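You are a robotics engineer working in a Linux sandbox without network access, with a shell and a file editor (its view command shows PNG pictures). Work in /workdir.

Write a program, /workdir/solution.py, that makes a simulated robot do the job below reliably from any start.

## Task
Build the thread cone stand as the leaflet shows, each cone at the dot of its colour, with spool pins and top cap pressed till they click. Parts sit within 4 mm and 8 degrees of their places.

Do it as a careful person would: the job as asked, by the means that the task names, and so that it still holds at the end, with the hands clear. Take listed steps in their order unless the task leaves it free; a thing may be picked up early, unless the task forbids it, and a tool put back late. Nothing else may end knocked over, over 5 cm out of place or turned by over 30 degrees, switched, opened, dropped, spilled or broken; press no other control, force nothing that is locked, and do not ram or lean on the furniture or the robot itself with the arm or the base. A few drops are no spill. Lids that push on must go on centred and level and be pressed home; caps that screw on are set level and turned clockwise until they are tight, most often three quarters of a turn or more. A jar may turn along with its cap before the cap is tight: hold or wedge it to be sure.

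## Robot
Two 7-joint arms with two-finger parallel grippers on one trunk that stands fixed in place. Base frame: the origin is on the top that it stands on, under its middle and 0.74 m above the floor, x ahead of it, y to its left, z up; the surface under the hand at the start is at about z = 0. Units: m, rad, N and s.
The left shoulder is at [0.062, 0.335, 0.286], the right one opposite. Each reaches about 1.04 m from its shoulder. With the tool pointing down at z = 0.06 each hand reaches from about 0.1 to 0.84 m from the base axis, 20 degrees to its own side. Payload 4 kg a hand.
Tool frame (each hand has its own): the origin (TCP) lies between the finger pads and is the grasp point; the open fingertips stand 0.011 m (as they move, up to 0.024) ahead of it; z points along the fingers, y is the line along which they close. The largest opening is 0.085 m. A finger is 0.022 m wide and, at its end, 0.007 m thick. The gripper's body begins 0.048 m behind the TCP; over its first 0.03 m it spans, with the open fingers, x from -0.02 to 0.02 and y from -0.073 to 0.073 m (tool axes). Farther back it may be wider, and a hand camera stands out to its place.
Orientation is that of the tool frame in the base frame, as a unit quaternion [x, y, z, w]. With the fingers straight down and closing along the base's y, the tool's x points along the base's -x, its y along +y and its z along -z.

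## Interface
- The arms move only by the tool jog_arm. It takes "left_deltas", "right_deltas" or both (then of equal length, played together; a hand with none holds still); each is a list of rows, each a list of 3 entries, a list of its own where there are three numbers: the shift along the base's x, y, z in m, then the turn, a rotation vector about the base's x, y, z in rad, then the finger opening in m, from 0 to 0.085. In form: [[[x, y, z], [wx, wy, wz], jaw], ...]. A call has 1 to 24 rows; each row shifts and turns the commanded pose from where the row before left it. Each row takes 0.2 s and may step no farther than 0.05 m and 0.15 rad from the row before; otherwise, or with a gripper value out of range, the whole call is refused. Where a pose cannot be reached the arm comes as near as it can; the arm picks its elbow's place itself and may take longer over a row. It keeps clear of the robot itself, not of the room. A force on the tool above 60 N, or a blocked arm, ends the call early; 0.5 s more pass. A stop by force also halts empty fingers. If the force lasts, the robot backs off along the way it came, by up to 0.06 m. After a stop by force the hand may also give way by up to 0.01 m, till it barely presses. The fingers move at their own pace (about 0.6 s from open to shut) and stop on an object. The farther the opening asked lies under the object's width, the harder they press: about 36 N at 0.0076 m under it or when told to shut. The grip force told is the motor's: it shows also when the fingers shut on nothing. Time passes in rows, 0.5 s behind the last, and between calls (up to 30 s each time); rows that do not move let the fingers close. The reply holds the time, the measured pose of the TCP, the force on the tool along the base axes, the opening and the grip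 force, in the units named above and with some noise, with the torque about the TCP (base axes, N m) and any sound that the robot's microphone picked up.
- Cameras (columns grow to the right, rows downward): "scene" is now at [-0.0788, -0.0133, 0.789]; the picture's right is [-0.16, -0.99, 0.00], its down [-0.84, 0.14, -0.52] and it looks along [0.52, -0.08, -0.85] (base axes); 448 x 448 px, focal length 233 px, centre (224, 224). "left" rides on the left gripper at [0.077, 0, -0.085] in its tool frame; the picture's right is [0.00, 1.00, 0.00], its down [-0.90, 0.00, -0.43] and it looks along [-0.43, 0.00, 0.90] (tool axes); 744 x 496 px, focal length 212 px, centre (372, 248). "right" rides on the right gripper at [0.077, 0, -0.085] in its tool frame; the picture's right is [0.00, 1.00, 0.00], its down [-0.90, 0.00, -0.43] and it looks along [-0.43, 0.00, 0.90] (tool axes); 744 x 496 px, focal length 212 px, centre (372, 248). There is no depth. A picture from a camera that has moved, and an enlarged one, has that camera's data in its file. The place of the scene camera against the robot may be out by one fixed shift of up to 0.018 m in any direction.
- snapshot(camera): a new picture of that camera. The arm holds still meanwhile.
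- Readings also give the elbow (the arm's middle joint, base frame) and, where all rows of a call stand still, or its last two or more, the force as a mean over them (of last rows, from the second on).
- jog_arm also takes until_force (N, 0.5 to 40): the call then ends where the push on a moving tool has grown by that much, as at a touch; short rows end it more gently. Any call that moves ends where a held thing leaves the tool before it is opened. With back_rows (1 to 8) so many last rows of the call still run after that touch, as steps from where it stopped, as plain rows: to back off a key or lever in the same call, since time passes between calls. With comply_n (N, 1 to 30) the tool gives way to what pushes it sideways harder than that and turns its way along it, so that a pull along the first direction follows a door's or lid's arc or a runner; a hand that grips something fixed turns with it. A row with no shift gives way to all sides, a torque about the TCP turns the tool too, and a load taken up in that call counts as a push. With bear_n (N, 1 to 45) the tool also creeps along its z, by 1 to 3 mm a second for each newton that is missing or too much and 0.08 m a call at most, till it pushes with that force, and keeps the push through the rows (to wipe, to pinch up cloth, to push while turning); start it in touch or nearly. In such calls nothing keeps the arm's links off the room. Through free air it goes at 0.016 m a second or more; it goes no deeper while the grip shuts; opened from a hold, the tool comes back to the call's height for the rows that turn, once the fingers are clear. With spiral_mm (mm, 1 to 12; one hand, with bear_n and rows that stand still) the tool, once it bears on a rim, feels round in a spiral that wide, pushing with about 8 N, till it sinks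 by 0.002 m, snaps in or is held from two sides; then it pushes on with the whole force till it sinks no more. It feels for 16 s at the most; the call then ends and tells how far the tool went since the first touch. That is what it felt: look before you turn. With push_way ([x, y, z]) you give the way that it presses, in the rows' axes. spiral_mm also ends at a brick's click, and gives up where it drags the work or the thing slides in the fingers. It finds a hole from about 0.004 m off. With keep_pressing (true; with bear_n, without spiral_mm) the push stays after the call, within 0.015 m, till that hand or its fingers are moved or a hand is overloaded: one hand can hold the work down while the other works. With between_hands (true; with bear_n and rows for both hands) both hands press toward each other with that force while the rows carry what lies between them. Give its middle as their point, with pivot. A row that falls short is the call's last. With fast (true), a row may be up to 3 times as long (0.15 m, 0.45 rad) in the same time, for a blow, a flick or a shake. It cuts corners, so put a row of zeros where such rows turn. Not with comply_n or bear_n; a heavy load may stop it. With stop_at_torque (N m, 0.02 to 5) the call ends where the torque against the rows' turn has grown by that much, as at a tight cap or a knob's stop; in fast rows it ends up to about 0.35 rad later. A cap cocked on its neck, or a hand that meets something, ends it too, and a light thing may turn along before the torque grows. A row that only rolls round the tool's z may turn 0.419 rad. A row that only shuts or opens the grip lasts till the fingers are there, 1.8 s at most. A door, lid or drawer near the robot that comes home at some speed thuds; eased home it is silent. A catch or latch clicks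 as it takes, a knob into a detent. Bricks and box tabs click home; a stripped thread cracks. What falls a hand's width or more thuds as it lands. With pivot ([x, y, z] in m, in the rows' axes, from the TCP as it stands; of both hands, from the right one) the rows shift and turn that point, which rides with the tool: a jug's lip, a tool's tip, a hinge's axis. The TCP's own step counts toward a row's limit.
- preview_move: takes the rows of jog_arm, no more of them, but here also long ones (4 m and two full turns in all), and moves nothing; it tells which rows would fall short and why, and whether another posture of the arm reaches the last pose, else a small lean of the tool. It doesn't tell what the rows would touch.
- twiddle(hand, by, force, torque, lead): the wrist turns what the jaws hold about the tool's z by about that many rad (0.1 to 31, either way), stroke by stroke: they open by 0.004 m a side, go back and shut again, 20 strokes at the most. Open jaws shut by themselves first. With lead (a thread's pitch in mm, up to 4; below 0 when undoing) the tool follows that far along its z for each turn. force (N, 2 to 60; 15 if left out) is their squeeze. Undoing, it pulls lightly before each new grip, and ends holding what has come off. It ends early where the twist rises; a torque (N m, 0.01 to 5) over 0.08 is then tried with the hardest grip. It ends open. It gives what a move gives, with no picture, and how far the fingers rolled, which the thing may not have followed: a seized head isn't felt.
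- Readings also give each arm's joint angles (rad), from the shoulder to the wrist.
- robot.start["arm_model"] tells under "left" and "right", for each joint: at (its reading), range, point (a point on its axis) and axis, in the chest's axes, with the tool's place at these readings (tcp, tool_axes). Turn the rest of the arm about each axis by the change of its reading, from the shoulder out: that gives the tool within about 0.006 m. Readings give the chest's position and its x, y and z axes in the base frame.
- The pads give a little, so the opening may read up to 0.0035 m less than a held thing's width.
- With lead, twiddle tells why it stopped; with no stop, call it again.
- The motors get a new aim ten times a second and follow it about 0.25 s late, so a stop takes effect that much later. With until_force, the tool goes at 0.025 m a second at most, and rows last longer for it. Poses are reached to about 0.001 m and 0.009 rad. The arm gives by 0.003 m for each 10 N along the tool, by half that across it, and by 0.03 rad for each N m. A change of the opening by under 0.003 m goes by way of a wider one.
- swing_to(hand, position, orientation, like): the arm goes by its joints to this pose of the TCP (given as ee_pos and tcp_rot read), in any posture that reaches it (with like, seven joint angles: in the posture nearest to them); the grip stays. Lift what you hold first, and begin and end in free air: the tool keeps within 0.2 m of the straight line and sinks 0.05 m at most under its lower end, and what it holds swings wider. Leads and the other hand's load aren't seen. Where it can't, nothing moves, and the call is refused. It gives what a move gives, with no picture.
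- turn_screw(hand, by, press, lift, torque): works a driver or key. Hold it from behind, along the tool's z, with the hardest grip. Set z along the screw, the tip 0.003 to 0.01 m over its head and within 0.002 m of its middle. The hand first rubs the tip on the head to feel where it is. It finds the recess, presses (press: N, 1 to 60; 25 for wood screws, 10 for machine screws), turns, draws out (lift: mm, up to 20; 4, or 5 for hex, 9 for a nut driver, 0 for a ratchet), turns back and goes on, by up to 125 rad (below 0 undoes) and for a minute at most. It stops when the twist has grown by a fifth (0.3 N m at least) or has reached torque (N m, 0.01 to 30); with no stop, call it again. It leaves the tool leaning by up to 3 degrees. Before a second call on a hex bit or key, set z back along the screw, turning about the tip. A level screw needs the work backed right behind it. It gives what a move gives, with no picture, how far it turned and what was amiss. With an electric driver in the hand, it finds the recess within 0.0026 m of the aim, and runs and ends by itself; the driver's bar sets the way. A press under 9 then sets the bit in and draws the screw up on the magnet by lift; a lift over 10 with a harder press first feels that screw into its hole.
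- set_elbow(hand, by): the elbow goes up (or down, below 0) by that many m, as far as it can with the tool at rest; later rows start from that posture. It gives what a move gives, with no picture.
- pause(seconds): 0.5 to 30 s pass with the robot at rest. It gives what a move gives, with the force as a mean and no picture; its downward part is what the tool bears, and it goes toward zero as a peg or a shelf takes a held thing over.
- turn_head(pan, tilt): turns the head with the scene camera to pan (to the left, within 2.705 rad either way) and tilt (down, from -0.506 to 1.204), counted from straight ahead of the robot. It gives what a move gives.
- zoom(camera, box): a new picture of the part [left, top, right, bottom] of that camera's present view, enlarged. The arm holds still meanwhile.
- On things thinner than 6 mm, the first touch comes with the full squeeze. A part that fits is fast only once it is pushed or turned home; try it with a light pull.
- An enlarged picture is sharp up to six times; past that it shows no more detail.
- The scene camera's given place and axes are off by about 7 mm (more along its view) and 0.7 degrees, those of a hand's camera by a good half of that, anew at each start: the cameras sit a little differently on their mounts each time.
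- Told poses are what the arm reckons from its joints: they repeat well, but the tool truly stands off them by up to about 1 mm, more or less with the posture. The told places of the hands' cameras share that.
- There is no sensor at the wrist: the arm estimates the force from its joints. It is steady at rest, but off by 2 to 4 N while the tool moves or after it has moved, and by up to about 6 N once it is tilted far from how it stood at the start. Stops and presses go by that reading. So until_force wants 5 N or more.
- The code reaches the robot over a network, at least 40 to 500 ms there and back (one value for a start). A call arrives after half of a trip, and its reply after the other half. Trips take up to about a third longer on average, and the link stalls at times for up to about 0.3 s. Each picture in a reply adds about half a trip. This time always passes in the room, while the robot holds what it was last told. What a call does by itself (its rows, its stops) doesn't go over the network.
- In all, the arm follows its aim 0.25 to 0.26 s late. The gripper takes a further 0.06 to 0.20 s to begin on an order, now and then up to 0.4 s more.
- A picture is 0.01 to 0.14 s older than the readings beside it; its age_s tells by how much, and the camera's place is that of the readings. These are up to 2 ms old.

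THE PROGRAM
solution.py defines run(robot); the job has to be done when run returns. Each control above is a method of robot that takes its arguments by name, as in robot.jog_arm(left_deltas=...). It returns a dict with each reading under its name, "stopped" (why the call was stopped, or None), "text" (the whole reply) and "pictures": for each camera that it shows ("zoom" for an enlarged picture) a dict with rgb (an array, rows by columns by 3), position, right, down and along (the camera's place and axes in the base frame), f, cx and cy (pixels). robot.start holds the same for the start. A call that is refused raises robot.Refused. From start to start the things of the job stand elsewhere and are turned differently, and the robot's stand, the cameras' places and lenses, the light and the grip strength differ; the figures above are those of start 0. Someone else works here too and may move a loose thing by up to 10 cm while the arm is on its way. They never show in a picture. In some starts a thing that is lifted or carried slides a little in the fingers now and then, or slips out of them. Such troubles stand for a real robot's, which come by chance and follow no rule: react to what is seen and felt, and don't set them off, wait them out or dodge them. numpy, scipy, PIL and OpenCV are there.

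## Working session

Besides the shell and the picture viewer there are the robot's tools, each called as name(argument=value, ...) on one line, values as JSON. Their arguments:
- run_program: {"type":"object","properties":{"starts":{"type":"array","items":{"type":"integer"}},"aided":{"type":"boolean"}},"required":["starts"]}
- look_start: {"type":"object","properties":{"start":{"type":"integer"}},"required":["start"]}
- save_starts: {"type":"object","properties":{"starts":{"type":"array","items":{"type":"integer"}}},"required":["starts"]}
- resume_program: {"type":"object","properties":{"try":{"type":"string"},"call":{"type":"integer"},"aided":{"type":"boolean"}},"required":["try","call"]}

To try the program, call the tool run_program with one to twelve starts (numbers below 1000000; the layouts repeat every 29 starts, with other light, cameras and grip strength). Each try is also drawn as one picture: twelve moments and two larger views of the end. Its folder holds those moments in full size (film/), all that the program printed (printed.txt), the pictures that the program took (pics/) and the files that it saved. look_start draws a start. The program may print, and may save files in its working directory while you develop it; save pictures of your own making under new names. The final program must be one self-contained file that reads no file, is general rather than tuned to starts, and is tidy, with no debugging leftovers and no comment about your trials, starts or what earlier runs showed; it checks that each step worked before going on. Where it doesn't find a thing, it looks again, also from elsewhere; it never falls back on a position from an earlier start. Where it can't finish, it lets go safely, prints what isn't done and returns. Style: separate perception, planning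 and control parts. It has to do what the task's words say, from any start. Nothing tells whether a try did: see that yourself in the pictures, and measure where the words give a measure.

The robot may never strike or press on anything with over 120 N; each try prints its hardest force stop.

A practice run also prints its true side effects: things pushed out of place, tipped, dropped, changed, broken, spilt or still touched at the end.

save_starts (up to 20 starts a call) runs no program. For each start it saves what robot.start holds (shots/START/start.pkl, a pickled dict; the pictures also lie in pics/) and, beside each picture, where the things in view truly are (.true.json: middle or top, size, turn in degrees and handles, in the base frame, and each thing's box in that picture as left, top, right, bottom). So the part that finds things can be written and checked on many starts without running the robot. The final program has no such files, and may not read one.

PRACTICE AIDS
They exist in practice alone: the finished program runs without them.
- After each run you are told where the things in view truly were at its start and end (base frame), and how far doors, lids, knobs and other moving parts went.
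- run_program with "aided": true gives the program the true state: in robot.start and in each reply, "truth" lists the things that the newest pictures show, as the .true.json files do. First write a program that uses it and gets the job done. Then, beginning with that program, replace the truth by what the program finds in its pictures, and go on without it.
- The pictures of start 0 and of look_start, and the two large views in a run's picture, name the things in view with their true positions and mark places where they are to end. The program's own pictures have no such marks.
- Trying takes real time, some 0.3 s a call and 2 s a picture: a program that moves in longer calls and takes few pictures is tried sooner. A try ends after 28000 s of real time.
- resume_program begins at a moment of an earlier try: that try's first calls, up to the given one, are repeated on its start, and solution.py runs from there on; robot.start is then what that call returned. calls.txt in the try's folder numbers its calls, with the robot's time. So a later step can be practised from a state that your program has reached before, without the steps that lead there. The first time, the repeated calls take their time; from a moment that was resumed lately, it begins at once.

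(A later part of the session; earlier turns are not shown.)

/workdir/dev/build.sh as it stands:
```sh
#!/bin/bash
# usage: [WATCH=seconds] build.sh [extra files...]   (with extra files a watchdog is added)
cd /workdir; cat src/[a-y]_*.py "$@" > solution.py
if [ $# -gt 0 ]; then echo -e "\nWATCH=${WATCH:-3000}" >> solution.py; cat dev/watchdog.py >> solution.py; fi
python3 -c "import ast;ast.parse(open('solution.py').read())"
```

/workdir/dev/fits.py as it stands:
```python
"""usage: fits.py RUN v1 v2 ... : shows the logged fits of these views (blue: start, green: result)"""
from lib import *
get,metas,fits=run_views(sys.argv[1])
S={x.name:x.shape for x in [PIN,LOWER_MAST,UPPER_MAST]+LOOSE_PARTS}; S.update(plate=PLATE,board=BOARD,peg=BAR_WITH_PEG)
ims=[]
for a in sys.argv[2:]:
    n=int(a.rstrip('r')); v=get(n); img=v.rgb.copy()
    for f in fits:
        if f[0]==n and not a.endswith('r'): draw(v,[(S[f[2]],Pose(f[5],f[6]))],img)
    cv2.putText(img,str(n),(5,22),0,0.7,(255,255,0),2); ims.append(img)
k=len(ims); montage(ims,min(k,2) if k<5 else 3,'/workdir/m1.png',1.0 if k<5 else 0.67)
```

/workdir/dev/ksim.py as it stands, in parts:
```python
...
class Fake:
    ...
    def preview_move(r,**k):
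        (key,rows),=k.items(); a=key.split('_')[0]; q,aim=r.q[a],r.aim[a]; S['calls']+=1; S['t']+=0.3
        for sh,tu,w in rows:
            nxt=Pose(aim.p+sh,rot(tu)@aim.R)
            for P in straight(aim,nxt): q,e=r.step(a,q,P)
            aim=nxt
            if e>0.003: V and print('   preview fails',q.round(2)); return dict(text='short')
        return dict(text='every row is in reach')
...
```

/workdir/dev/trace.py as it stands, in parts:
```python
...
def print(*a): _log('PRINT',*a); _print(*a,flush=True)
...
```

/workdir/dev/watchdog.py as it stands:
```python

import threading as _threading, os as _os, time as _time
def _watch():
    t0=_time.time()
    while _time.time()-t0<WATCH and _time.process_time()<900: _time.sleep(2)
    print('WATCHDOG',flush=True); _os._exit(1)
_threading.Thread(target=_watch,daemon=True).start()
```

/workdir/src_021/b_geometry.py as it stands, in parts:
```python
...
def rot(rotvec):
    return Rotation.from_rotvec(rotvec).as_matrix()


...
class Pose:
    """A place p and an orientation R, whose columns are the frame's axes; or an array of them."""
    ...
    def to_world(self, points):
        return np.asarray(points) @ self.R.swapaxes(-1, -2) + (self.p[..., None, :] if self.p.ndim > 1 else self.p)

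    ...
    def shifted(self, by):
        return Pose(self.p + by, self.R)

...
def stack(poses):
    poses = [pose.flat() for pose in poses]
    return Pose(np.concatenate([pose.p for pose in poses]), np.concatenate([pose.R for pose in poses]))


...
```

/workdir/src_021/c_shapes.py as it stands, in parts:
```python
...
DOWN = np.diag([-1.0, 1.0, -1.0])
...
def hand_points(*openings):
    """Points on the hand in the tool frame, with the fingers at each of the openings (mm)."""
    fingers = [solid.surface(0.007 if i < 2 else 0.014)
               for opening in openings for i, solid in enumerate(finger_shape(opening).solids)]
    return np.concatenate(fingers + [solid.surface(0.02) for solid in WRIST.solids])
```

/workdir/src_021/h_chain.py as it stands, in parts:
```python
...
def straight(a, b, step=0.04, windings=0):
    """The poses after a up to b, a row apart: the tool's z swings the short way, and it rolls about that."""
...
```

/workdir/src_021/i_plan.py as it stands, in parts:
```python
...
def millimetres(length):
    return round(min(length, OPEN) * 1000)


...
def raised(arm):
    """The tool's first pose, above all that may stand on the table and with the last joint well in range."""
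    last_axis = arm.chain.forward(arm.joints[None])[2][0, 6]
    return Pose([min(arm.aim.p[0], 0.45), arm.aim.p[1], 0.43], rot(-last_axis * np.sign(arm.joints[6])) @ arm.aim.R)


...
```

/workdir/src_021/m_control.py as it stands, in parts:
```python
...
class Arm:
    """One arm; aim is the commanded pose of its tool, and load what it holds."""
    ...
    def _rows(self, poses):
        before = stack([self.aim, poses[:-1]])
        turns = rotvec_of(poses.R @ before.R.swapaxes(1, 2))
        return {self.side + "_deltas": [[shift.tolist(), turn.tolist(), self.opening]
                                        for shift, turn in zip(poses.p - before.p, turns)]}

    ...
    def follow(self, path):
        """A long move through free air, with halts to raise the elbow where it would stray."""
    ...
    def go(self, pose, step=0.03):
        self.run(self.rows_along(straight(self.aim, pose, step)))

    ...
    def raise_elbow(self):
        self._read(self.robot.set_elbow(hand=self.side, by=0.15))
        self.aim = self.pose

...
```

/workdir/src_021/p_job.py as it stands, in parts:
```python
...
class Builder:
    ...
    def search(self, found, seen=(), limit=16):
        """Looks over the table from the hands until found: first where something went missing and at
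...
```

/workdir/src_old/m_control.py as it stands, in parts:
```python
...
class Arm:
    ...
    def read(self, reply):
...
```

run_program(starts=[8,9,0,3,11,13,14,17])

```text
start 8: the program ran to its end; ended at 1013 s after 994 calls; force stops 0; side effects: none; picture: runs/021_start8/film.png
truly, at the start (base frame, m): cone holder middle [0.244, 0.164, 0.023], turned 30.0 degrees; yellow thread cone middle [0.463, -0.309, 0.062], turned -117.0 degrees; cone holder middle [0.318, 0.251, 0.017], turned -85.0 degrees; red thread cone middle [0.358, -0.567, 0.056], turned 27.0 degrees; green thread cone middle [0.412, 0.191, 0.062], turned 22.0 degrees; cone holder middle [0.111, -0.17, 0.017], turned -26.0 degrees; blue thread cone middle [0.466, 0.085, 0.062], turned -90.0 degrees; lower mast middle [0.451, -0.095, 0.059], turned -90.0 degrees; mast joiner middle [0.206, 0.1, 0.03], turned -148.0 degrees; upper mast middle [0.451, -0.145, 0.058], turned -90.0 degrees; thread guide bar middle [0.216, -0.12, 0.011], turned -88.0 degrees; spool pin middle [0.451, 0.005, 0.051], turned -90.0 degrees; spool pin middle [0.451, -0.045, 0.051], turned -90.0 degrees; spool pin middle [0.451, -0.195, 0.051], turned -90.0 degrees; spool pin middle [0.451, -0.245, 0.051], turned -90.0 degrees; cone stand leaflet middle [0.654, -0.12, 0.133], turned -90.0 degrees
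truly, at the end (base frame, m): yellow thread cone middle [0.331, -0.001, 0.08], turned -72.0 degrees; red thread cone middle [0.332, -0.071, 0.08], turned 116.0 degrees; green thread cone middle [0.332, -0.167, 0.08], turned -8.0 degrees; blue thread cone middle [0.332, -0.237, 0.08], turned -135.0 degrees; lower mast middle [0.331, -0.12, 0.077], turned -90.0 degrees; mast joiner middle [0.331, -0.12, 0.131], turned -180.0 degrees; upper mast middle [0.331, -0.12, 0.184], turned -90.0 degrees; thread guide bar middle [0.332, -0.12, 0.223], turned -90.0 degrees; top cap middle [0.129, -0.335, 0.01], turned 177.0 degrees
Trouble: the right arm did not get through: it fell short.
Trouble: the right arm finds no way.
Trouble: the right arm finds no way.
Trouble: the right arm finds no way.
Trouble: the right arm finds no way.
Trouble: the right arm finds no way.
Stopped: the right arm finds no way.
Not in place: top cap.

start 9: the program ran to its end; ended at 747 s after 440 calls; force stops 0; side effects: none; picture: runs/021_start9/film.png
truly, at the start (base frame, m): cone holder middle [0.244, 0.067, 0.023], turned 0.0 degrees; yellow thread cone middle [0.455, -0.247, 0.062], turned -111.0 degrees; cone holder middle [0.333, 0.302, 0.023], turned -179.0 degrees; red thread cone middle [0.28, -0.399, 0.056], turned -52.0 degrees; cone holder middle [0.194, -0.261, 0.023], turned 73.0 degrees; green thread cone middle [0.411, 0.275, 0.062], turned -90.0 degrees; cone holder middle [0.506, -0.094, 0.023], turned 69.0 degrees; blue thread cone middle [0.466, 0.185, 0.062], turned -90.0 degrees; lower mast middle [0.451, 0.005, 0.059], turned -90.0 degrees; mast joiner middle [0.205, 0.27, 0.03], turned -145.0 degrees; upper mast middle [0.451, -0.045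, 0.058], turned -90.0 degrees; thread guide bar middle [0.144, 0.063, 0.009], turned 76.0 degrees; spool pin middle [0.451, 0.105, 0.051], turned -90.0 degrees; spool pin middle [0.451, 0.055, 0.051], turned -90.0 degrees; spool pin middle [0.451, -0.095, 0.051], turned -90.0 degrees; spool pin middle [0.451, -0.145, 0.051], turned -90.0 degrees
truly, at the end (base frame, m): yellow thread cone middle [0.332, 0.099, 0.08], turned -66.0 degrees; red thread cone middle [0.332, 0.029, 0.08], turned 23.0 degrees; green thread cone middle [0.332, -0.068, 0.08], turned -150.0 degrees; blue thread cone middle [0.331, -0.137, 0.08], turned -136.0 degrees; lower mast middle [0.331, -0.02, 0.077], turned -90.0 degrees; mast joiner middle [0.331, -0.02, 0.131], turned -180.0 degrees; upper mast middle [0.331, -0.02, 0.184], turned -90.0 degrees; thread guide bar middle [0.331, -0.02, 0.223], turned 90.0 degrees; top cap middle [0.331, -0.02, 0.238], turned 160.0 degrees
The stand is built.

start 0: the program ran to its end; ended at 966 s after 561 calls; force stops 0; side effects: none; picture: runs/021_start0/film.png
truly, at the start (base frame, m): cone holder middle [0.255, 0.198, 0.023], turned -165.0 degrees; yellow thread cone middle [0.435, -0.304, 0.062], turned 163.0 degrees; cone holder middle [0.284, 0.117, 0.023], turned 88.0 degrees; red thread cone middle [0.396, -0.418, 0.062], turned -90.0 degrees; cone holder middle [0.378, -0.53, 0.017], turned -156.0 degrees; green thread cone middle [0.414, 0.259, 0.056], turned -50.0 degrees; cone holder middle [0.218, -0.38, 0.023], turned -178.0 degrees; blue thread cone middle [0.43, 0.066, 0.062], turned -82.0 degrees; lower mast middle [0.451, -0.095, 0.059], turned -90.0 degrees; mast joiner middle [0.493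, 0.217, 0.03], turned -80.0 degrees; upper mast middle [0.451, -0.145, 0.058], turned -90.0 degrees; thread guide bar middle [0.194, -0.06, 0.011], turned -75.0 degrees; spool pin middle [0.451, 0.005, 0.051], turned -90.0 degrees; spool pin middle [0.451, -0.045, 0.051], turned -90.0 degrees; spool pin middle [0.451, -0.195, 0.051], turned -90.0 degrees; spool pin middle [0.451, -0.245, 0.051], turned -90.0 degrees
truly, at the end (base frame, m): yellow thread cone middle [0.332, -0.001, 0.08], turned -153.0 degrees; red thread cone middle [0.332, -0.072, 0.08], turned -15.0 degrees; green thread cone middle [0.332, -0.168, 0.08], turned 10.0 degrees; blue thread cone middle [0.332, -0.239, 0.08], turned -112.0 degrees; lower mast middle [0.331, -0.12, 0.077], turned -90.0 degrees; mast joiner middle [0.331, -0.12, 0.131], turned -90.0 degrees; upper mast middle [0.331, -0.12, 0.184], turned -90.0 degrees; thread guide bar middle [0.331, -0.12, 0.223], turned -90.0 degrees; top cap middle [0.147, -0.37, 0.011], turned -91.0 degrees
Trouble: the top cap cannot be taken where it is.
Trouble: the top cap cannot be taken where it is.
Trouble: the top cap cannot be taken where it is.
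Trouble: the top cap cannot be taken where it is.
Trouble: the top cap cannot be taken where it is.
Trouble: the top cap cannot be taken where it is.
Stopped: the top cap cannot be taken where it is.
Not in place: top cap.

start 3: the program ran to its end; ended at 819 s after 466 calls; force stops 0; side effects: none; picture: runs/021_start3/film.png
truly, at the start (base frame, m): cone holder middle [0.077, 0.062, 0.017], turned 24.0 degrees; yellow thread cone middle [0.41, -0.194, 0.062], turned 162.0 degrees; cone holder middle [0.188, 0.314, 0.023], turned -29.0 degrees; red thread cone middle [0.389, -0.295, 0.062], turned 85.0 degrees; cone holder middle [0.286, -0.299, 0.023], turned -79.0 degrees; green thread cone middle [0.382, 0.389, 0.059], turned -4.0 degrees; cone holder middle [0.478, -0.316, 0.022], turned -152.0 degrees; blue thread cone middle [0.497, 0.262, 0.062], turned -121.0 degrees; lower mast middle [0.451, 0.055, 0.059], turned -90.0 degrees; mast joiner middle [0.146, 0.153, 0.024], turned -131.0 degrees; upper mast middle [0.451, 0.005, 0.058], turned -90.0 degrees; thread guide bar middle [0.224, 0.123, 0.011], turned -95.0 degrees; spool pin middle [0.451, 0.155, 0.051], turned -90.0 degrees; spool pin middle [0.451, 0.105, 0.051], turned -90.0 degrees; spool pin middle [0.451, -0.045, 0.051], turned -90.0 degrees; spool pin middle [0.451, -0.095, 0.051], turned -90.0 degrees
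truly, at the end (base frame, m): yellow thread cone middle [0.332, 0.147, 0.08], turned -152.0 degrees; red thread cone middle [0.332, 0.079, 0.08], turned 100.0 degrees; green thread cone middle [0.332, -0.019, 0.08], turned -94.0 degrees; blue thread cone middle [0.331, -0.088, 0.08], turned -135.0 degrees; mast joiner middle [0.331, 0.03, 0.131], turned -180.0 degrees; upper mast middle [0.331, 0.03, 0.184], turned -90.0 degrees; thread guide bar middle [0.331, 0.03, 0.223], turned -90.0 degrees; top cap middle [0.331, 0.03, 0.238], turned 7.0 degrees
The stand is built.

start 11: the program ran to its end; ended at 925 s after 493 calls; force stops 0; side effects: none; picture: runs/021_start11/film.png
truly, at the start (base frame, m): cone holder middle [0.062, 0.132, 0.017], turned 64.0 degrees; yellow thread cone middle [0.43, -0.25, 0.062], turned -46.0 degrees; cone holder middle [0.227, 0.19, 0.023], turned 71.0 degrees; red thread cone middle [0.402, -0.384, 0.059], turned -106.0 degrees; cone holder middle [0.072, -0.073, 0.017], turned -131.0 degrees; green thread cone middle [0.359, 0.337, 0.06], turned -55.0 degrees; cone holder middle [0.204, -0.191, 0.023], turned -118.0 degrees; blue thread cone middle [0.466, 0.185, 0.062], turned -90.0 degrees; lower mast middle [0.451, 0.005, 0.059], turned -90.0 degrees; mast joiner middle [0.391, 0.217, 0.03], turned 125.0 degrees; upper mast middle [0.451, -0.045, 0.058], turned -90.0 degrees; thread guide bar middle [0.409, -0.054, 0.011], turned 85.0 degrees; spool pin middle [0.451, 0.105, 0.051], turned -90.0 degrees; spool pin middle [0.451, 0.055, 0.051], turned -90.0 degrees; spool pin middle [0.451, -0.095, 0.051], turned -90.0 degrees; spool pin middle [0.451, -0.145, 0.051], turned -90.0 degrees
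truly, at the end (base frame, m): yellow thread cone middle [0.332, 0.099, 0.08], turned -1.0 degrees; red thread cone middle [0.332, 0.028, 0.08], turned -45.0 degrees; green thread cone middle [0.333, -0.069, 0.08], turned -145.0 degrees; blue thread cone middle [0.333, -0.138, 0.08], turned 180.0 degrees; lower mast middle [0.331, -0.02, 0.077], turned 179.0 degrees; mast joiner middle [0.331, -0.02, 0.131], turned 89.0 degrees; upper mast middle [0.331, -0.02, 0.184], turned -91.0 degrees; thread guide bar middle [0.331, -0.019, 0.223], turned 89.0 degrees; top cap middle [0.331, -0.02, 0.238], turned 132.0 degrees
Trouble: the guide bar cannot be taken where it is.
Trouble: the guide bar cannot be taken where it is.
The stand is built.

start 13: the program ran to its end; ended at 825 s after 465 calls; force stops 0; side effects: none; picture: runs/021_start13/film.png
truly, at the start (base frame, m): cone holder middle [0.317, 0.296, 0.023], turned -103.0 degrees; yellow thread cone middle [0.479, -0.167, 0.062], turned 52.0 degrees; cone holder middle [0.48, 0.436, 0.02], turned 136.0 degrees; red thread cone middle [0.351, -0.334, 0.025], turned 151.0 degrees; cone holder middle [0.346, -0.168, 0.023], turned -76.0 degrees; green thread cone middle [0.399, 0.359, 0.062], turned -163.0 degrees; cone holder middle [0.147, -0.146, 0.02], turned 62.0 degrees; blue thread cone middle [0.479, 0.262, 0.062], turned -60.0 degrees; lower mast middle [0.451, 0.105, 0.059], turned -90.0 degrees; mast joiner middle [0.207, 0.344, 0.03], turned -87.0 degrees; upper mast middle [0.451, 0.055, 0.058], turned -90.0 degrees; thread guide bar middle [0.214, 0.114, 0.011], turned -109.0 degrees; spool pin middle [0.451, 0.205, 0.051], turned -90.0 degrees; spool pin middle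 [0.451, 0.155, 0.051], turned -90.0 degrees; spool pin middle [0.451, 0.005, 0.051], turned -90.0 degrees; spool pin middle [0.451, -0.045, 0.051], turned -90.0 degrees
truly, at the end (base frame, m): yellow thread cone middle [0.333, 0.198, 0.08], turned 172.0 degrees; cone holder middle [0.331, -0.039, 0.041], turned 119.0 degrees; red thread cone middle [0.332, 0.129, 0.08], turned 127.0 degrees; green thread cone middle [0.331, 0.03, 0.08], turned 137.0 degrees; cone holder middle [0.331, 0.031, 0.041], turned 136.0 degrees; blue thread cone middle [0.331, -0.039, 0.08], turned -105.0 degrees; lower mast middle [0.331, 0.08, 0.077], turned -179.0 degrees; mast joiner middle [0.331, 0.08, 0.131], turned -179.0 degrees; upper mast middle [0.331, 0.08, 0.184], turned -89.0 degrees; thread guide bar middle [0.332, 0.081, 0.223], turned -89.0 degrees; spool pin middle [0.331, 0.031, 0.049], turned -74.0 degrees; spool pin middle [0.331, -0.038, 0.049], turned -75.0 degrees; top cap middle [0.332, 0.08, 0.238], turned 87.0 degrees
The stand is built.

start 14: the program ran to its end; ended at 979 s after 490 calls; force stops 0; side effects: none; picture: runs/021_start14/film.png
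truly, at the start (base frame, m): cone holder middle [0.293, 0.202, 0.023], turned -62.0 degrees; yellow thread cone middle [0.502, -0.282, 0.062], turned 36.0 degrees; cone holder middle [0.275, 0.27, 0.023], turned -15.0 degrees; red thread cone middle [0.343, -0.342, 0.062], turned -91.0 degrees; cone holder middle [0.109, -0.076, 0.017], turned -112.0 degrees; green thread cone middle [0.415, 0.309, 0.062], turned 76.0 degrees; cone holder middle [0.286, -0.215, 0.023], turned -126.0 degrees; blue thread cone middle [0.49, 0.177, 0.062], turned 147.0 degrees; lower mast middle [0.451, 0.005, 0.059], turned -90.0 degrees; mast joiner middle [0.391, 0.184, 0.03], turned 14.0 degrees; upper mast middle [0.451, -0.045, 0.058], turned -90.0 degrees; thread guide bar middle [0.216, -0.02, 0.011], turned -88.0 degrees; spool pin middle [0.451, 0.105, 0.051], turned -90.0 degrees; spool pin middle [0.451, 0.055, 0.051], turned -90.0 degrees; spool pin middle [0.451, -0.095, 0.051], turned -90.0 degrees; spool pin middle [0.451, -0.145, 0.051], turned -90.0 degrees
truly, at the end (base frame, m): yellow thread cone middle [0.331, 0.099, 0.08], turned 95.0 degrees; red thread cone middle [0.332, 0.029, 0.08], turned -14.0 degrees; green thread cone middle [0.331, -0.069, 0.08], turned 16.0 degrees; blue thread cone middle [0.331, -0.139, 0.08], turned 101.0 degrees; lower mast middle [0.331, -0.02, 0.077], turned -90.0 degrees; mast joiner middle [0.331, -0.02, 0.131], turned 0.0 degrees; upper mast middle [0.331, -0.02, 0.184], turned -90.0 degrees; thread guide bar middle [0.331, -0.02, 0.223], turned -90.0 degrees; top cap middle [0.331, -0.02, 0.238], turned -77.0 degrees
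Trouble: the cone holder slipped out of the fingers.
The stand is built.

start 17: the program ran to its end; ended at 812 s after 520 calls; force stops 0; side effects: none; picture: runs/021_start17/film.png
truly, at the start (base frame, m): cone holder middle [0.538, -0.199, 0.017], turned -80.0 degrees; yellow thread cone middle [0.852, 0.184, 0.062], turned 81.0 degrees; cone holder middle [0.532, 0.196, 0.023], turned -100.0 degrees; red thread cone middle [0.875, 0.033, 0.062], turned -179.0 degrees; cone holder middle [0.857, -0.177, 0.017], turned 39.0 degrees; green thread cone middle [0.258, 0.114, 0.059], turned 97.0 degrees; cone holder middle [0.6, -0.195, 0.017], turned -77.0 degrees; blue thread cone middle [0.416, 0.151, 0.062], turned -151.0 degrees; lower mast middle [0.595, 0.151, 0.059], turned 0.0 degrees; mast joiner middle [0.63, 0.106, 0.03], turned -72.0 degrees; upper mast middle [0.645, 0.151, 0.058], turned 0.0 degrees; thread guide bar middle [0.62, -0.084, 0.011], turned 2.0 degrees; spool pin middle [0.495, 0.151, 0.051], turned 0.0 degrees; spool pin middle [0.545, 0.151, 0.051], turned 0.0 degrees; spool pin middle [0.695, 0.151, 0.051], turned 0.0 degrees; spool pin middle [0.745, 0.151, 0.051], turned 0.0 degrees
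truly, at the end (base frame, m): yellow thread cone middle [0.502, 0.03, 0.08], turned 96.0 degrees; red thread cone middle [0.572, 0.03, 0.08], turned -165.0 degrees; green thread cone middle [0.669, 0.032, 0.08], turned -142.0 degrees; cone holder middle [0.572, 0.03, 0.041], turned -62.0 degrees; blue thread cone middle [0.738, 0.031, 0.08], turned 179.0 degrees; lower mast middle [0.62, 0.03, 0.077], turned 0.0 degrees; mast joiner middle [0.621, 0.03, 0.131], turned -90.0 degrees; upper mast middle [0.621, 0.03, 0.184], turned 0.0 degrees; thread guide bar middle [0.621, 0.03, 0.223], turned 0.0 degrees; top cap middle [0.621, 0.03, 0.238], turned 58.0 degrees
Trouble: the right camera cannot make out the plate.
Trouble: the cone holder slipped out of the fingers.
Trouble: the red cone slipped out of the fingers.
The stand is built.
```

```bash
cd /workdir; for s in 8 0; do echo ---- $s; grep -m1 -A40 "== STEP top cap" runs/021_start$s/log.txt | cut -c1-330; grep "things:" runs/021_start$s/log.txt | grep -o "top cap([^)]*)"; done
```

```text
---- 8
[760s c411] == STEP top cap 0
[760s c411]   choose top cap(0.128,-0.336,0.010 T0 r0.83)  right cost 4.8 pitch 45 tooltilt 45 open 0.042 hold [-16.2   0.   26.2]  cpu 0.7
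[760s c411]   look right [ 0.128 -0.336  0.013]
[760s c411]   park left
[780s c421]   inspected v107 top cap(0.127,-0.335,0.010 T0 r0.86) cpu 0.2
[780s c421]   choose top cap(0.127,-0.335,0.010 T0 r0.86) insp right cost 5.7 pitch 45 tooltilt 45 open 0.042 hold [-16.2   0.   26.2] STAGE cpu 1.7
[786s c425]    fit refit top cap v109 d [-1.2 -0.2  0.3] rot [ 0. -0.  0.] sup 0.44 shown 1.00
[794s c429]     jog_arm {} ["right hand out of reach, approached as far as the arm can: row 2 (row 2: the arm would meet the robot's body; short by 0.005 m and 0.0 rad)"]
[795s c430]     jog_arm {} ["right hand out of reach, approached as far as the arm can: row 1 (row 1: the arm would meet the robot's body; short by 0.013 m and 0.0 rad)"]
[796s c431] PRINT Trouble: the right arm did not get through: it fell short.
[796s c431] == STEP top cap 0
[796s c432]    preview: right hand would fall short: row 1, 2 (row 1: the arm would meet the robot's body; short by 0.132 m and 0.0 rad; another posture of the arm reaches the last pose)
[796s c433]    preview: right hand would fall short: row 1 (row 1: the arm would meet the robot's body; short by 0.132 m and 0.0 rad; another posture of the arm reaches the last pose)
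[796s c434]    preview: right hand would fall short: row 1 (row 1: the arm would meet the robot's body; short by 0.132 m and 0.0 rad; another posture of the arm reaches the last pose)
[796s c435]    preview: right hand would fall short: row 1, 2 (row 1: the arm would meet the robot's body; short by 0.132 m and 0.0 rad; another posture of the arm reaches the last pose)
[796s c436]    preview: right hand would fall short: row 1 (row 1: the arm would meet the robot's body; short by 0.132 m and 0.0 rad; another posture of the arm reaches the last pose)
[796s c437]    preview: right hand would fall short: row 1 (row 1: the arm would meet the robot's body; short by 0.132 m and 0.0 rad; another posture of the arm reaches the last pose)
[796s c438]    preview: right hand would fall short: row 1, 2 (row 1: the arm would meet the robot's body; short by 0.132 m and 0.0 rad; another posture of the arm reaches the last pose)
[796s c439]    preview: right hand would fall short: row 1 (row 1: the arm would meet the robot's body; short by 0.132 m and 0.0 rad; another posture of the arm reaches the last pose)
[796s c440]    preview: right hand would fall short: row 1 (row 1: the arm would meet the robot's body; short by 0.132 m and 0.0 rad; another posture of the arm reaches the last pose)
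[796s c441]    preview: right hand would fall short: row 1, 2 (row 1: the arm would meet the robot's body; short by 0.132 m and 0.0 rad; another posture of the arm reaches the last pose)
[796s c442]    preview: right hand would fall short: row 1 (row 1: the arm would meet the robot's body; short by 0.132 m and 0.0 rad; another posture of the arm reaches the last pose)
[796s c443]    preview: right hand would fall short: row 1 (row 1: the arm would meet the robot's body; short by 0.132 m and 0.0 rad; another posture of the arm reaches the last pose)
[796s c444]    preview: right hand would fall short: row 1, 2 (row 1: the arm would meet the robot's body; short by 0.132 m and 0.0 rad; another posture of the arm reaches the last pose)
[796s c445]    preview: right hand would fall short: row 1 (row 1: the arm would meet the robot's body; short by 0.132 m and 0.0 rad; another posture of the arm reaches the last pose)
[796s c446]    preview: right hand would fall short: row 1, 2 (row 1: the arm would meet the robot's body; short by 0.132 m and 0.0 rad; another posture of the arm reaches the last pose)
[796s c447]    preview: right hand would fall short: row 1 (row 1: the arm would meet the robot's body; short by 0.132 m and 0.0 rad; another posture of the arm reaches the last pose)
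[796s c448]    preview: right hand would fall short: row 1, 2 (row 1: the arm would meet the robot's body; short by 0.132 m and 0.0 rad; another posture of the arm reaches the last pose)
[796s c449]    preview: right hand would fall short: row 1 (row 1: the arm would meet the robot's body; short by 0.132 m and 0.0 rad; another posture of the arm reaches the last pose)
[796s c450]    preview: right hand would fall short: row 1 (row 1: the arm would meet the robot's body; short by 0.132 m and 0.0 rad; another posture of the arm reaches the last pose)
[796s c451]    preview: right hand would fall short: row 1, 2 (row 1: the arm would meet the robot's body; short by 0.132 m and 0.0 rad; another posture of the arm reaches the last pose)
[796s c452]    preview: right hand would fall short: row 1 (row 1: the arm would meet the robot's body; short by 0.132 m and 0.0 rad; another posture of the arm reaches the last pose)
[796s c453]    preview: right hand would fall short: row 1 (row 1: the arm would meet the robot's body; short by 0.132 m and 0.0 rad; another posture of the arm reaches the last pose)
[804s c454]    set_elbow right [0.365, -0.333, 0.576] [ 0.   0.8  0.   2.3 -0.   0.8  0.1]
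[804s c455]    preview: right hand would fall short: row 1, 2 (row 1: the arm would meet the robot's body; short by 0.132 m and 0.0 rad; another posture of the arm reaches the last pose)
[804s c456]    preview: right hand would fall short: row 1 (row 1: the arm would meet the robot's body; short by 0.132 m and 0.0 rad; another posture of the arm reaches the last pose)
[804s c457]    preview: right hand would fall short: row 1 (row 1: the arm would meet the robot's body; short by 0.132 m and 0.0 rad; another posture of the arm reaches the last pose)
[804s c458]    preview: right hand would fall short: row 1, 2 (row 1: the arm would meet the robot's body; short by 0.132 m and 0.0 rad; another posture of the arm reaches the last pose)
[804s c459]    preview: right hand would fall short: row 1 (row 1: the arm would meet the robot's body; short by 0.132 m and 0.0 rad; another posture of the arm reaches the last pose)
[804s c460]    preview: right hand would fall short: row 1 (row 1: the arm would meet the robot's body; short by 0.132 m and 0.0 rad; another posture of the arm reaches the last pose)
[804s c461]    preview: right hand would fall short: row 1, 2 (row 1: the arm would meet the robot's body; short by 0.132 m and 0.0 rad; another posture of the arm reaches the last pose)
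top cap(0.128,-0.336,0.010 T0 r0.83)
---- 0
[677s c417] == STEP top cap 0
[677s c417]   choose top cap(0.150,-0.371,0.011 T90 r0.75)  right cost 14.6 pitch 135 tooltilt 47 open 0.031 hold [-20.5   0.   -2. ] STAGE cpu 2.2
[677s c417]   look right [ 0.147 -0.369  0.011]
[677s c417]   park left
[697s c427]   inspected v107 top cap(0.151,-0.371,0.011 T87 r0.76) cpu 0.6
[697s c427]   choose top cap(0.151,-0.371,0.011 T87 r0.76) NO WAYS
[697s c427]   forget top cap(0.151,-0.371,0.011 T87 r0.76) 
[697s c427] PRINT Trouble: the top cap cannot be taken where it is.
[697s c427] == STEP top cap 0
[708s c430]   view_of [ 0.38 -0.12  0.01] v108
[712s c433]   view_of [ 0.33 -0.16  0.03] v109
[712s c433]   choose top cap(0.149,-0.371,0.011 T77 r0.82) NO WAYS
[712s c433]   look right [ 0.149 -0.375  0.012]
[720s c437]   inspected v111 top cap(0.152,-0.371,0.011 T86 r0.75) cpu 0.5
[720s c437]   choose top cap(0.152,-0.371,0.011 T86 r0.75) NO WAYS
[720s c437]   forget top cap(0.152,-0.371,0.011 T86 r0.75) 
[720s c437] PRINT Trouble: the top cap cannot be taken where it is.
[720s c437] == STEP top cap 0
[729s c440]   view_of [ 0.38 -0.12  0.01] v112
[729s c440]   choose top cap(0.460,0.006,0.036 T0 r0.41)  right cost 0.5 pitch 0 tooltilt 0 open 0.042 hold [ 0.   0.  30.7]  cpu 1.7
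[729s c440]   look right [0.46  0.006 0.039]
[733s c443]   choose top cap(0.150,-0.367,0.011 T90 r0.72)  right cost 7.8 pitch 55 tooltilt 38 open 0.042 hold [-22.3   0.   18.3] STAGE cpu 3.1
[733s c443]   look right [ 0.153 -0.37   0.011]
[743s c447]   inspected v115 top cap(0.151,-0.371,0.011 T89 r0.65) cpu 0.4
[743s c447]   choose top cap(0.151,-0.371,0.011 T89 r0.65) NO WAYS
[743s c447]   forget top cap(0.151,-0.371,0.011 T89 r0.65) 
[743s c447] PRINT Trouble: the top cap cannot be taken where it is.
[743s c447] == STEP top cap 0
[760s c452]   view_of [ 0.38 -0.12  0.01] v116
[763s c455]   view_of [ 0.33 -0.16  0.03] v117
[763s c455]   choose top cap(0.149,-0.370,0.011 T90 r0.74)  right cost 14.9 pitch 135 tooltilt 47 open 0.031 hold [-20.5   0.   -2. ] STAGE cpu 4.2
[763s c455]   look right [ 0.149 -0.367  0.011]
[775s c461]   inspected v119 top cap(0.151,-0.371,0.011 T88 r0.66) cpu 0.4
[775s c461]   choose top cap(0.151,-0.371,0.011 T88 r0.66) NO WAYS
[775s c461]   forget top cap(0.151,-0.371,0.011 T88 r0.66) 
[775s c461] PRINT Trouble: the top cap cannot be taken where it is.
[775s c461] == STEP top cap 0
[786s c464]   view_of [ 0.38 -0.12  0.01] v120
[786s c464]   choose top cap(0.460,-0.061,0.037 T90 r0.39)  left cost 5.6 pitch 70 tooltilt 20 open 0.042 hold [-18.    0.   10.2] STAGE cpu 3.8
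[786s c464]   look left [ 0.457 -0.061  0.037]
[786s c464]   park right
top cap(0.150,-0.371,0.011 T90 r0.75)
```

```bash
cd /workdir; cat > dev/probe_body.py <<'E'


import re
def run(robot):
    arms=[Arm(robot,s) for s in ('left','right')]
    for arm in arms:
        arm.raise_elbow(); arm.go(raised(arm),0.04)
    L,R=arms
    R.follow(stack([R.aim,straight(R.aim,Pose([0.40,-0.335,0.35],rot(Y*0.6)@DOWN))]))
    R.raise_elbow()
    C=np.array([0.062,-0.335,0])
    def probe(arm,bearing,pitch,z,opening,skew=0,flip=0):
        out=np.array([np.cos(bearing),np.sin(bearing),0])
        Rm=rot(Z*(bearing+skew))@rot(Y*pitch)@rot(Z*np.pi*flip)@DOWN
        a=Pose(C+0.22*out+z*Z,Rm); b=a.shifted(-0.2*out)
        arm.opening=opening
        path=stack([straight(arm.aim,a.shifted(0.1*Z),0.2)[-1],a,b])
        t=robot.preview_move(**arm._rows(path))['text']
        m=re.search(r'fall short: row ([\d, ]+) \(row (\d+): ([^;]*); short by ([\d.]+) m and ([\d.]+)',t)
        if not m: print('?',t[:200]); return
        stop=b.shifted(float(m.group(4))*out)
        pts=stop.to_world(hand_points(millimetres(opening)))
        r=np.linalg.norm((pts-C)[:,:2],axis=1); i=r.argmin()
        print(arm.side,f'bear {bearing:.1f} pitch {np.degrees(pitch):.0f} z {z} open {opening} skew {skew} flip {flip}: rows {m.group(1)} {m.group(3)[-16:]} tcp r {0.02+float(m.group(4)):.3f} rad {m.group(5)} nearest r {r[i]:.4f} z {pts[i,2]:.3f}')
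    for z in (0.03,0.06,0.1,0.15,0.2,0.25):
        probe(R,0,np.radians(45),z,0.042)
    for pitch in (24,35,55,70):
        for op in (0.0,0.031,0.042,0.06):
            probe(R,0,np.radians(pitch),0.035,op)
    for bearing in (-0.8,-0.4,0.4,0.8):
        probe(R,bearing,np.radians(45),0.03,0.042)
    for skew in (-0.8,-0.4,0.4,0.8):
        probe(R,0,np.radians(50),0.03,0.042,skew)
    probe(R,0,np.radians(50),0.03,0.042,0,1)
E
WATCH=300 ./dev/build.sh dev/probe_body.py; python3 - <<'E'
import json,glob
for s in range(20):
    T={}
    for c in ('scene','left','right'):
        for t in json.load(open(f'/workdir/shots/{s}/pics/000_{c}.true.json'))['things']: T[(t['name'],tuple(t['centre']))]=t
    print(s,[(t['name'][-6:],t['centre'],t['tilt']) for t in T.values() if t['centre'][0]<0.2 or t['name']=='top cap'])
E
```

```text
0 [('de bar', [0.194, -0.06, 0.011], 0)]
1 [('holder', [0.133, 0.135, 0.017], 0), ('holder', [0.155, -0.208, 0.021], 12)]
2 [('holder', [0.083, -0.22, 0.017], 0), ('joiner', [0.168, -0.087, 0.03], 0), ('de bar', [0.185, 0.082, 0.011], 0)]
3 [('holder', [0.077, 0.062, 0.017], 0), ('holder', [0.188, 0.314, 0.023], 0), ('joiner', [0.146, 0.153, 0.024], 0)]
4 [('holder', [0.151, -0.036, 0.02], 11)]
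5 [('holder', [0.186, 0.257, 0.023], 0), ('de bar', [0.159, -0.069, 0.011], 4)]
6 [('holder', [0.089, 0.096, 0.017], 0), ('holder', [0.128, 0.012, 0.017], 0), ('holder', [0.195, -0.301, 0.023], 0), ('joiner', [0.146, 0.189, 0.024], 0), ('de bar', [0.126, -0.126, 0.01], 2)]
7 [('holder', [0.171, -0.009, 0.023], 0), ('holder', [0.112, -0.172, 0.017], 0), ('joiner', [0.115, 0.231, 0.024], 0)]
8 [('holder', [0.111, -0.17, 0.017], 0)]
9 [('holder', [0.194, -0.261, 0.023], 0), ('de bar', [0.144, 0.063, 0.009], 6)]
10 [('holder', [0.177, 0.01, 0.023], 0), ('de bar', [0.183, -0.234, 0.011], 0)]
11 [('holder', [0.062, 0.132, 0.017], 0), ('holder', [0.072, -0.073, 0.017], 0)]
12 []
13 [('holder', [0.147, -0.146, 0.02], 10)]
14 [('holder', [0.109, -0.076, 0.017], 0)]
15 [('joiner', [0.17, -0.112, 0.024], 0)]
16 [('d cone', [0.174, 0.11, 0.056], 0)]
17 []
18 [('de bar', [0.166, -0.087, 0.011], 5)]
19 []
```

run_program(starts=[8])

```text
start 8: the program ran to its end; ended at 20 s after 37 calls; force stops 0; side effects: none; picture: runs/022_start8/film.png
truly, at the start (base frame, m): cone holder middle [0.244, 0.164, 0.023], turned 30.0 degrees; yellow thread cone middle [0.463, -0.309, 0.062], turned -117.0 degrees; cone holder middle [0.318, 0.251, 0.017], turned -85.0 degrees; red thread cone middle [0.358, -0.567, 0.056], turned 27.0 degrees; green thread cone middle [0.412, 0.191, 0.062], turned 22.0 degrees; cone holder middle [0.111, -0.17, 0.017], turned -26.0 degrees; blue thread cone middle [0.466, 0.085, 0.062], turned -90.0 degrees; lower mast middle [0.451, -0.095, 0.059], turned -90.0 degrees; mast joiner middle [0.206, 0.1, 0.03], turned -148.0 degrees; upper mast middle [0.451, -0.145, 0.058], turned -90.0 degrees; thread guide bar middle [0.216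, -0.12, 0.011], turned -88.0 degrees; spool pin middle [0.451, 0.005, 0.051], turned -90.0 degrees; spool pin middle [0.451, -0.045, 0.051], turned -90.0 degrees; spool pin middle [0.451, -0.195, 0.051], turned -90.0 degrees; spool pin middle [0.451, -0.245, 0.051], turned -90.0 degrees; cone stand leaflet middle [0.654, -0.12, 0.133], turned -90.0 degrees
truly, at the end (base frame, m): cone holder middle [0.244, 0.164, 0.023], turned 30.0 degrees; yellow thread cone middle [0.463, -0.309, 0.062], turned -117.0 degrees; cone holder middle [0.318, 0.251, 0.017], turned -85.0 degrees; red thread cone middle [0.358, -0.567, 0.056], turned 27.0 degrees; cone holder middle [0.113, -0.465, 0.017], turned 15.0 degrees; green thread cone middle [0.412, 0.191, 0.062], turned 22.0 degrees; cone holder middle [0.111, -0.17, 0.017], turned -26.0 degrees; blue thread cone middle [0.466, 0.085, 0.062], turned -90.0 degrees; lower mast middle [0.451, -0.095, 0.059], turned -90.0 degrees; mast joiner middle [0.206, 0.1, 0.03], turned -148.0 degrees; upper mast middle [0.451, -0.145, 0.058], turned -90.0 degrees; thread guide bar middle [0.216, -0.12, 0.011], turned -88.0 degrees; spool pin middle [0.451, 0.005, 0.051], turned -90.0 degrees; spool pin middle [0.451, -0.045, 0.051], turned -90.0 degrees; spool pin middle [0.451, -0.195, 0.051], turned -90.0 degrees; spool pin middle [0.451, -0.245, 0.051], turned -90.0 degrees
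kew 0 flip 0: rows 3 the robot's body tcp r 0.081 rad 0.0 nearest r 0.0492 z 0.160
right bear 0.0 pitch 35 z 0.035 open 0.042 skew 0 flip 0: rows 3 the robot's body tcp r 0.081 rad 0.0 nearest r 0.0492 z 0.160
right bear 0.0 pitch 35 z 0.035 open 0.06 skew 0 flip 0: rows 3 the robot's body tcp r 0.081 rad 0.0 nearest r 0.0492 z 0.160
right bear 0.0 pitch 55 z 0.035 open 0.0 skew 0 flip 0: rows 3 the robot's body tcp r 0.053 rad 0.0 nearest r 0.0271 z 0.030
right bear 0.0 pitch 55 z 0.035 open 0.031 skew 0 flip 0: rows 3 the robot's body tcp r 0.053 rad 0.0 nearest r 0.0316 z 0.031
right bear 0.0 pitch 55 z 0.035 open 0.042 skew 0 flip 0: rows 3 the robot's body tcp r 0.053 rad 0.0 nearest r 0.0354 z 0.031
right bear 0.0 pitch 55 z 0.035 open 0.06 skew 0 flip 0: rows 3 the robot's body tcp r 0.053 rad 0.0 nearest r 0.0433 z 0.033
right bear 0.0 pitch 70 z 0.035 open 0.0 skew 0 flip 0: rows 3 the robot's body tcp r 0.051 rad 0.0 nearest r 0.0248 z 0.037
right bear 0.0 pitch 70 z 0.035 open 0.031 skew 0 flip 0: rows 3 the robot's body tcp r 0.051 rad 0.0 nearest r 0.0296 z 0.037
right bear 0.0 pitch 70 z 0.035 open 0.042 skew 0 flip 0: rows 3 the robot's body tcp r 0.051 rad 0.0 nearest r 0.0337 z 0.038
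right bear 0.0 pitch 70 z 0.035 open 0.06 skew 0 flip 0: rows 3 the robot's body tcp r 0.051 rad 0.0 nearest r 0.0421 z 0.039
right bear -0.8 pitch 45 z 0.03 open 0.042 skew 0 flip 0: rows 3 the robot's body tcp r 0.057 rad 0.0 nearest r 0.0396 z 0.022
right bear -0.4 pitch 45 z 0.03 open 0.042 skew 0 flip 0: rows 3 the robot's body tcp r 0.059 rad 0.0 nearest r 0.0413 z 0.022
right bear 0.4 pitch 45 z 0.03 open 0.042 skew 0 flip 0: rows 3 the robot's body tcp r 0.061 rad 0.0 nearest r 0.0430 z 0.022
right bear 0.8 pitch 45 z 0.03 open 0.042 skew 0 flip 0: rows 3 the robot's body tcp r 0.061 rad 0.0 nearest r 0.0430 z 0.022
right bear 0.0 pitch 50 z 0.03 open 0.042 skew -0.8 flip 0: rows 3 the robot's body tcp r 0.095 rad 0.0 nearest r 0.0578 z 0.024
right bear 0.0 pitch 50 z 0.03 open 0.042 skew -0.4 flip 0: rows 3 the robot's body tcp r 0.073 rad 0.0 nearest r 0.0432 z 0.024
right bear 0.0 pitch 50 z 0.03 open 0.042 skew 0.4 flip 0: rows 3 the robot's body tcp r 0.076 rad 0.0 nearest r 0.0459 z 0.024
right bear 0.0 pitch 50 z 0.03 open 0.042 skew 0.8 flip 0: rows 3 the robot's body tcp r 0.098 rad 0.0 nearest r 0.0608 z 0.024
right bear 0.0 pitch 50 z 0.03 open 0.042 skew 0 flip 1: rows 1, 2, 3 at the shoulder) tcp r 0.186 rad 2.112 nearest r 0.1633 z 0.024
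```

```bash
cd /workdir; head -14 runs/022_start8/printed.txt; python3 - <<'E'
import sys; sys.path.insert(0,'/workdir/dev')
exec(open('/workdir/dev/lib.py').read())
metas,fits=pickle.load(open('/workdir/runs/021_start8/trace.pkl','rb'))[:2]
p,R,w,q=metas[109]['arms']['right']; print(p,R,w,q)
E
cd dev; python3 fits.py 021_start8 106r 107 109; cp ../m1.png ../m2.png; python3 fits.py 021_start0 106r 107 111 115
```

```text
right bear 0.0 pitch 45 z 0.03 open 0.042 skew 0 flip 0: rows 3 the robot's body tcp r 0.060 rad 0.0 nearest r 0.0421 z 0.022
right bear 0.0 pitch 45 z 0.06 open 0.042 skew 0 flip 0: rows 3 the robot's body tcp r 0.060 rad 0.0 nearest r 0.0421 z 0.052
right bear 0.0 pitch 45 z 0.1 open 0.042 skew 0 flip 0: rows 3 the robot's body tcp r 0.054 rad 0.0 nearest r 0.0371 z 0.092
right bear 0.0 pitch 45 z 0.15 open 0.042 skew 0 flip 0: rows 3 the robot's body tcp r 0.059 rad 0.0 nearest r 0.0413 z 0.142
right bear 0.0 pitch 45 z 0.2 open 0.042 skew 0 flip 0: rows 3 the robot's body tcp r 0.073 rad 0.0 nearest r 0.0538 z 0.192
right bear 0.0 pitch 45 z 0.25 open 0.042 skew 0 flip 0: rows 3 the robot's body tcp r 0.090 rad 0.0 nearest r 0.0698 z 0.242
right bear 0.0 pitch 24 z 0.035 open 0.0 skew 0 flip 0: rows 3 at the shoulder) tcp r 0.116 rad 0.0 nearest r 0.0604 z 0.151
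right bear 0.0 pitch 24 z 0.035 open 0.031 skew 0 flip 0: rows 3 at the shoulder) tcp r 0.116 rad 0.0 nearest r 0.0604 z 0.151
right bear 0.0 pitch 24 z 0.035 open 0.042 skew 0 flip 0: rows 3 at the shoulder) tcp r 0.116 rad 0.0 nearest r 0.0604 z 0.151
right bear 0.0 pitch 24 z 0.035 open 0.06 skew 0 flip 0: rows 3 at the shoulder) tcp r 0.116 rad 0.0 nearest r 0.0604 z 0.151
right bear 0.0 pitch 35 z 0.035 open 0.0 skew 0 flip 0: rows 3 the robot's body tcp r 0.081 rad 0.0 nearest r 0.0492 z 0.160
right bear 0.0 pitch 35 z 0.035 open 0.031 skew 0 flip 0: rows 3 the robot's body tcp r 0.081 rad 0.0 nearest r 0.0492 z 0.160
right bear 0.0 pitch 35 z 0.035 open 0.042 skew 0 flip 0: rows 3 the robot's body tcp r 0.081 rad 0.0 nearest r 0.0492 z 0.160
right bear 0.0 pitch 35 z 0.035 open 0.06 skew 0 flip 0: rows 3 the robot's body tcp r 0.081 rad 0.0 nearest r 0.0492 z 0.160
[ 0.1432 -0.3348  0.086 ] [[ 0.7049 -0.0042 -0.7093]
 [ 0.0005 -1.      0.0063]
 [-0.7093 -0.0048 -0.7049]] 0.0416 [ 0.012  0.67   0.052  2.34  -0.01   0.922  0.051]
```

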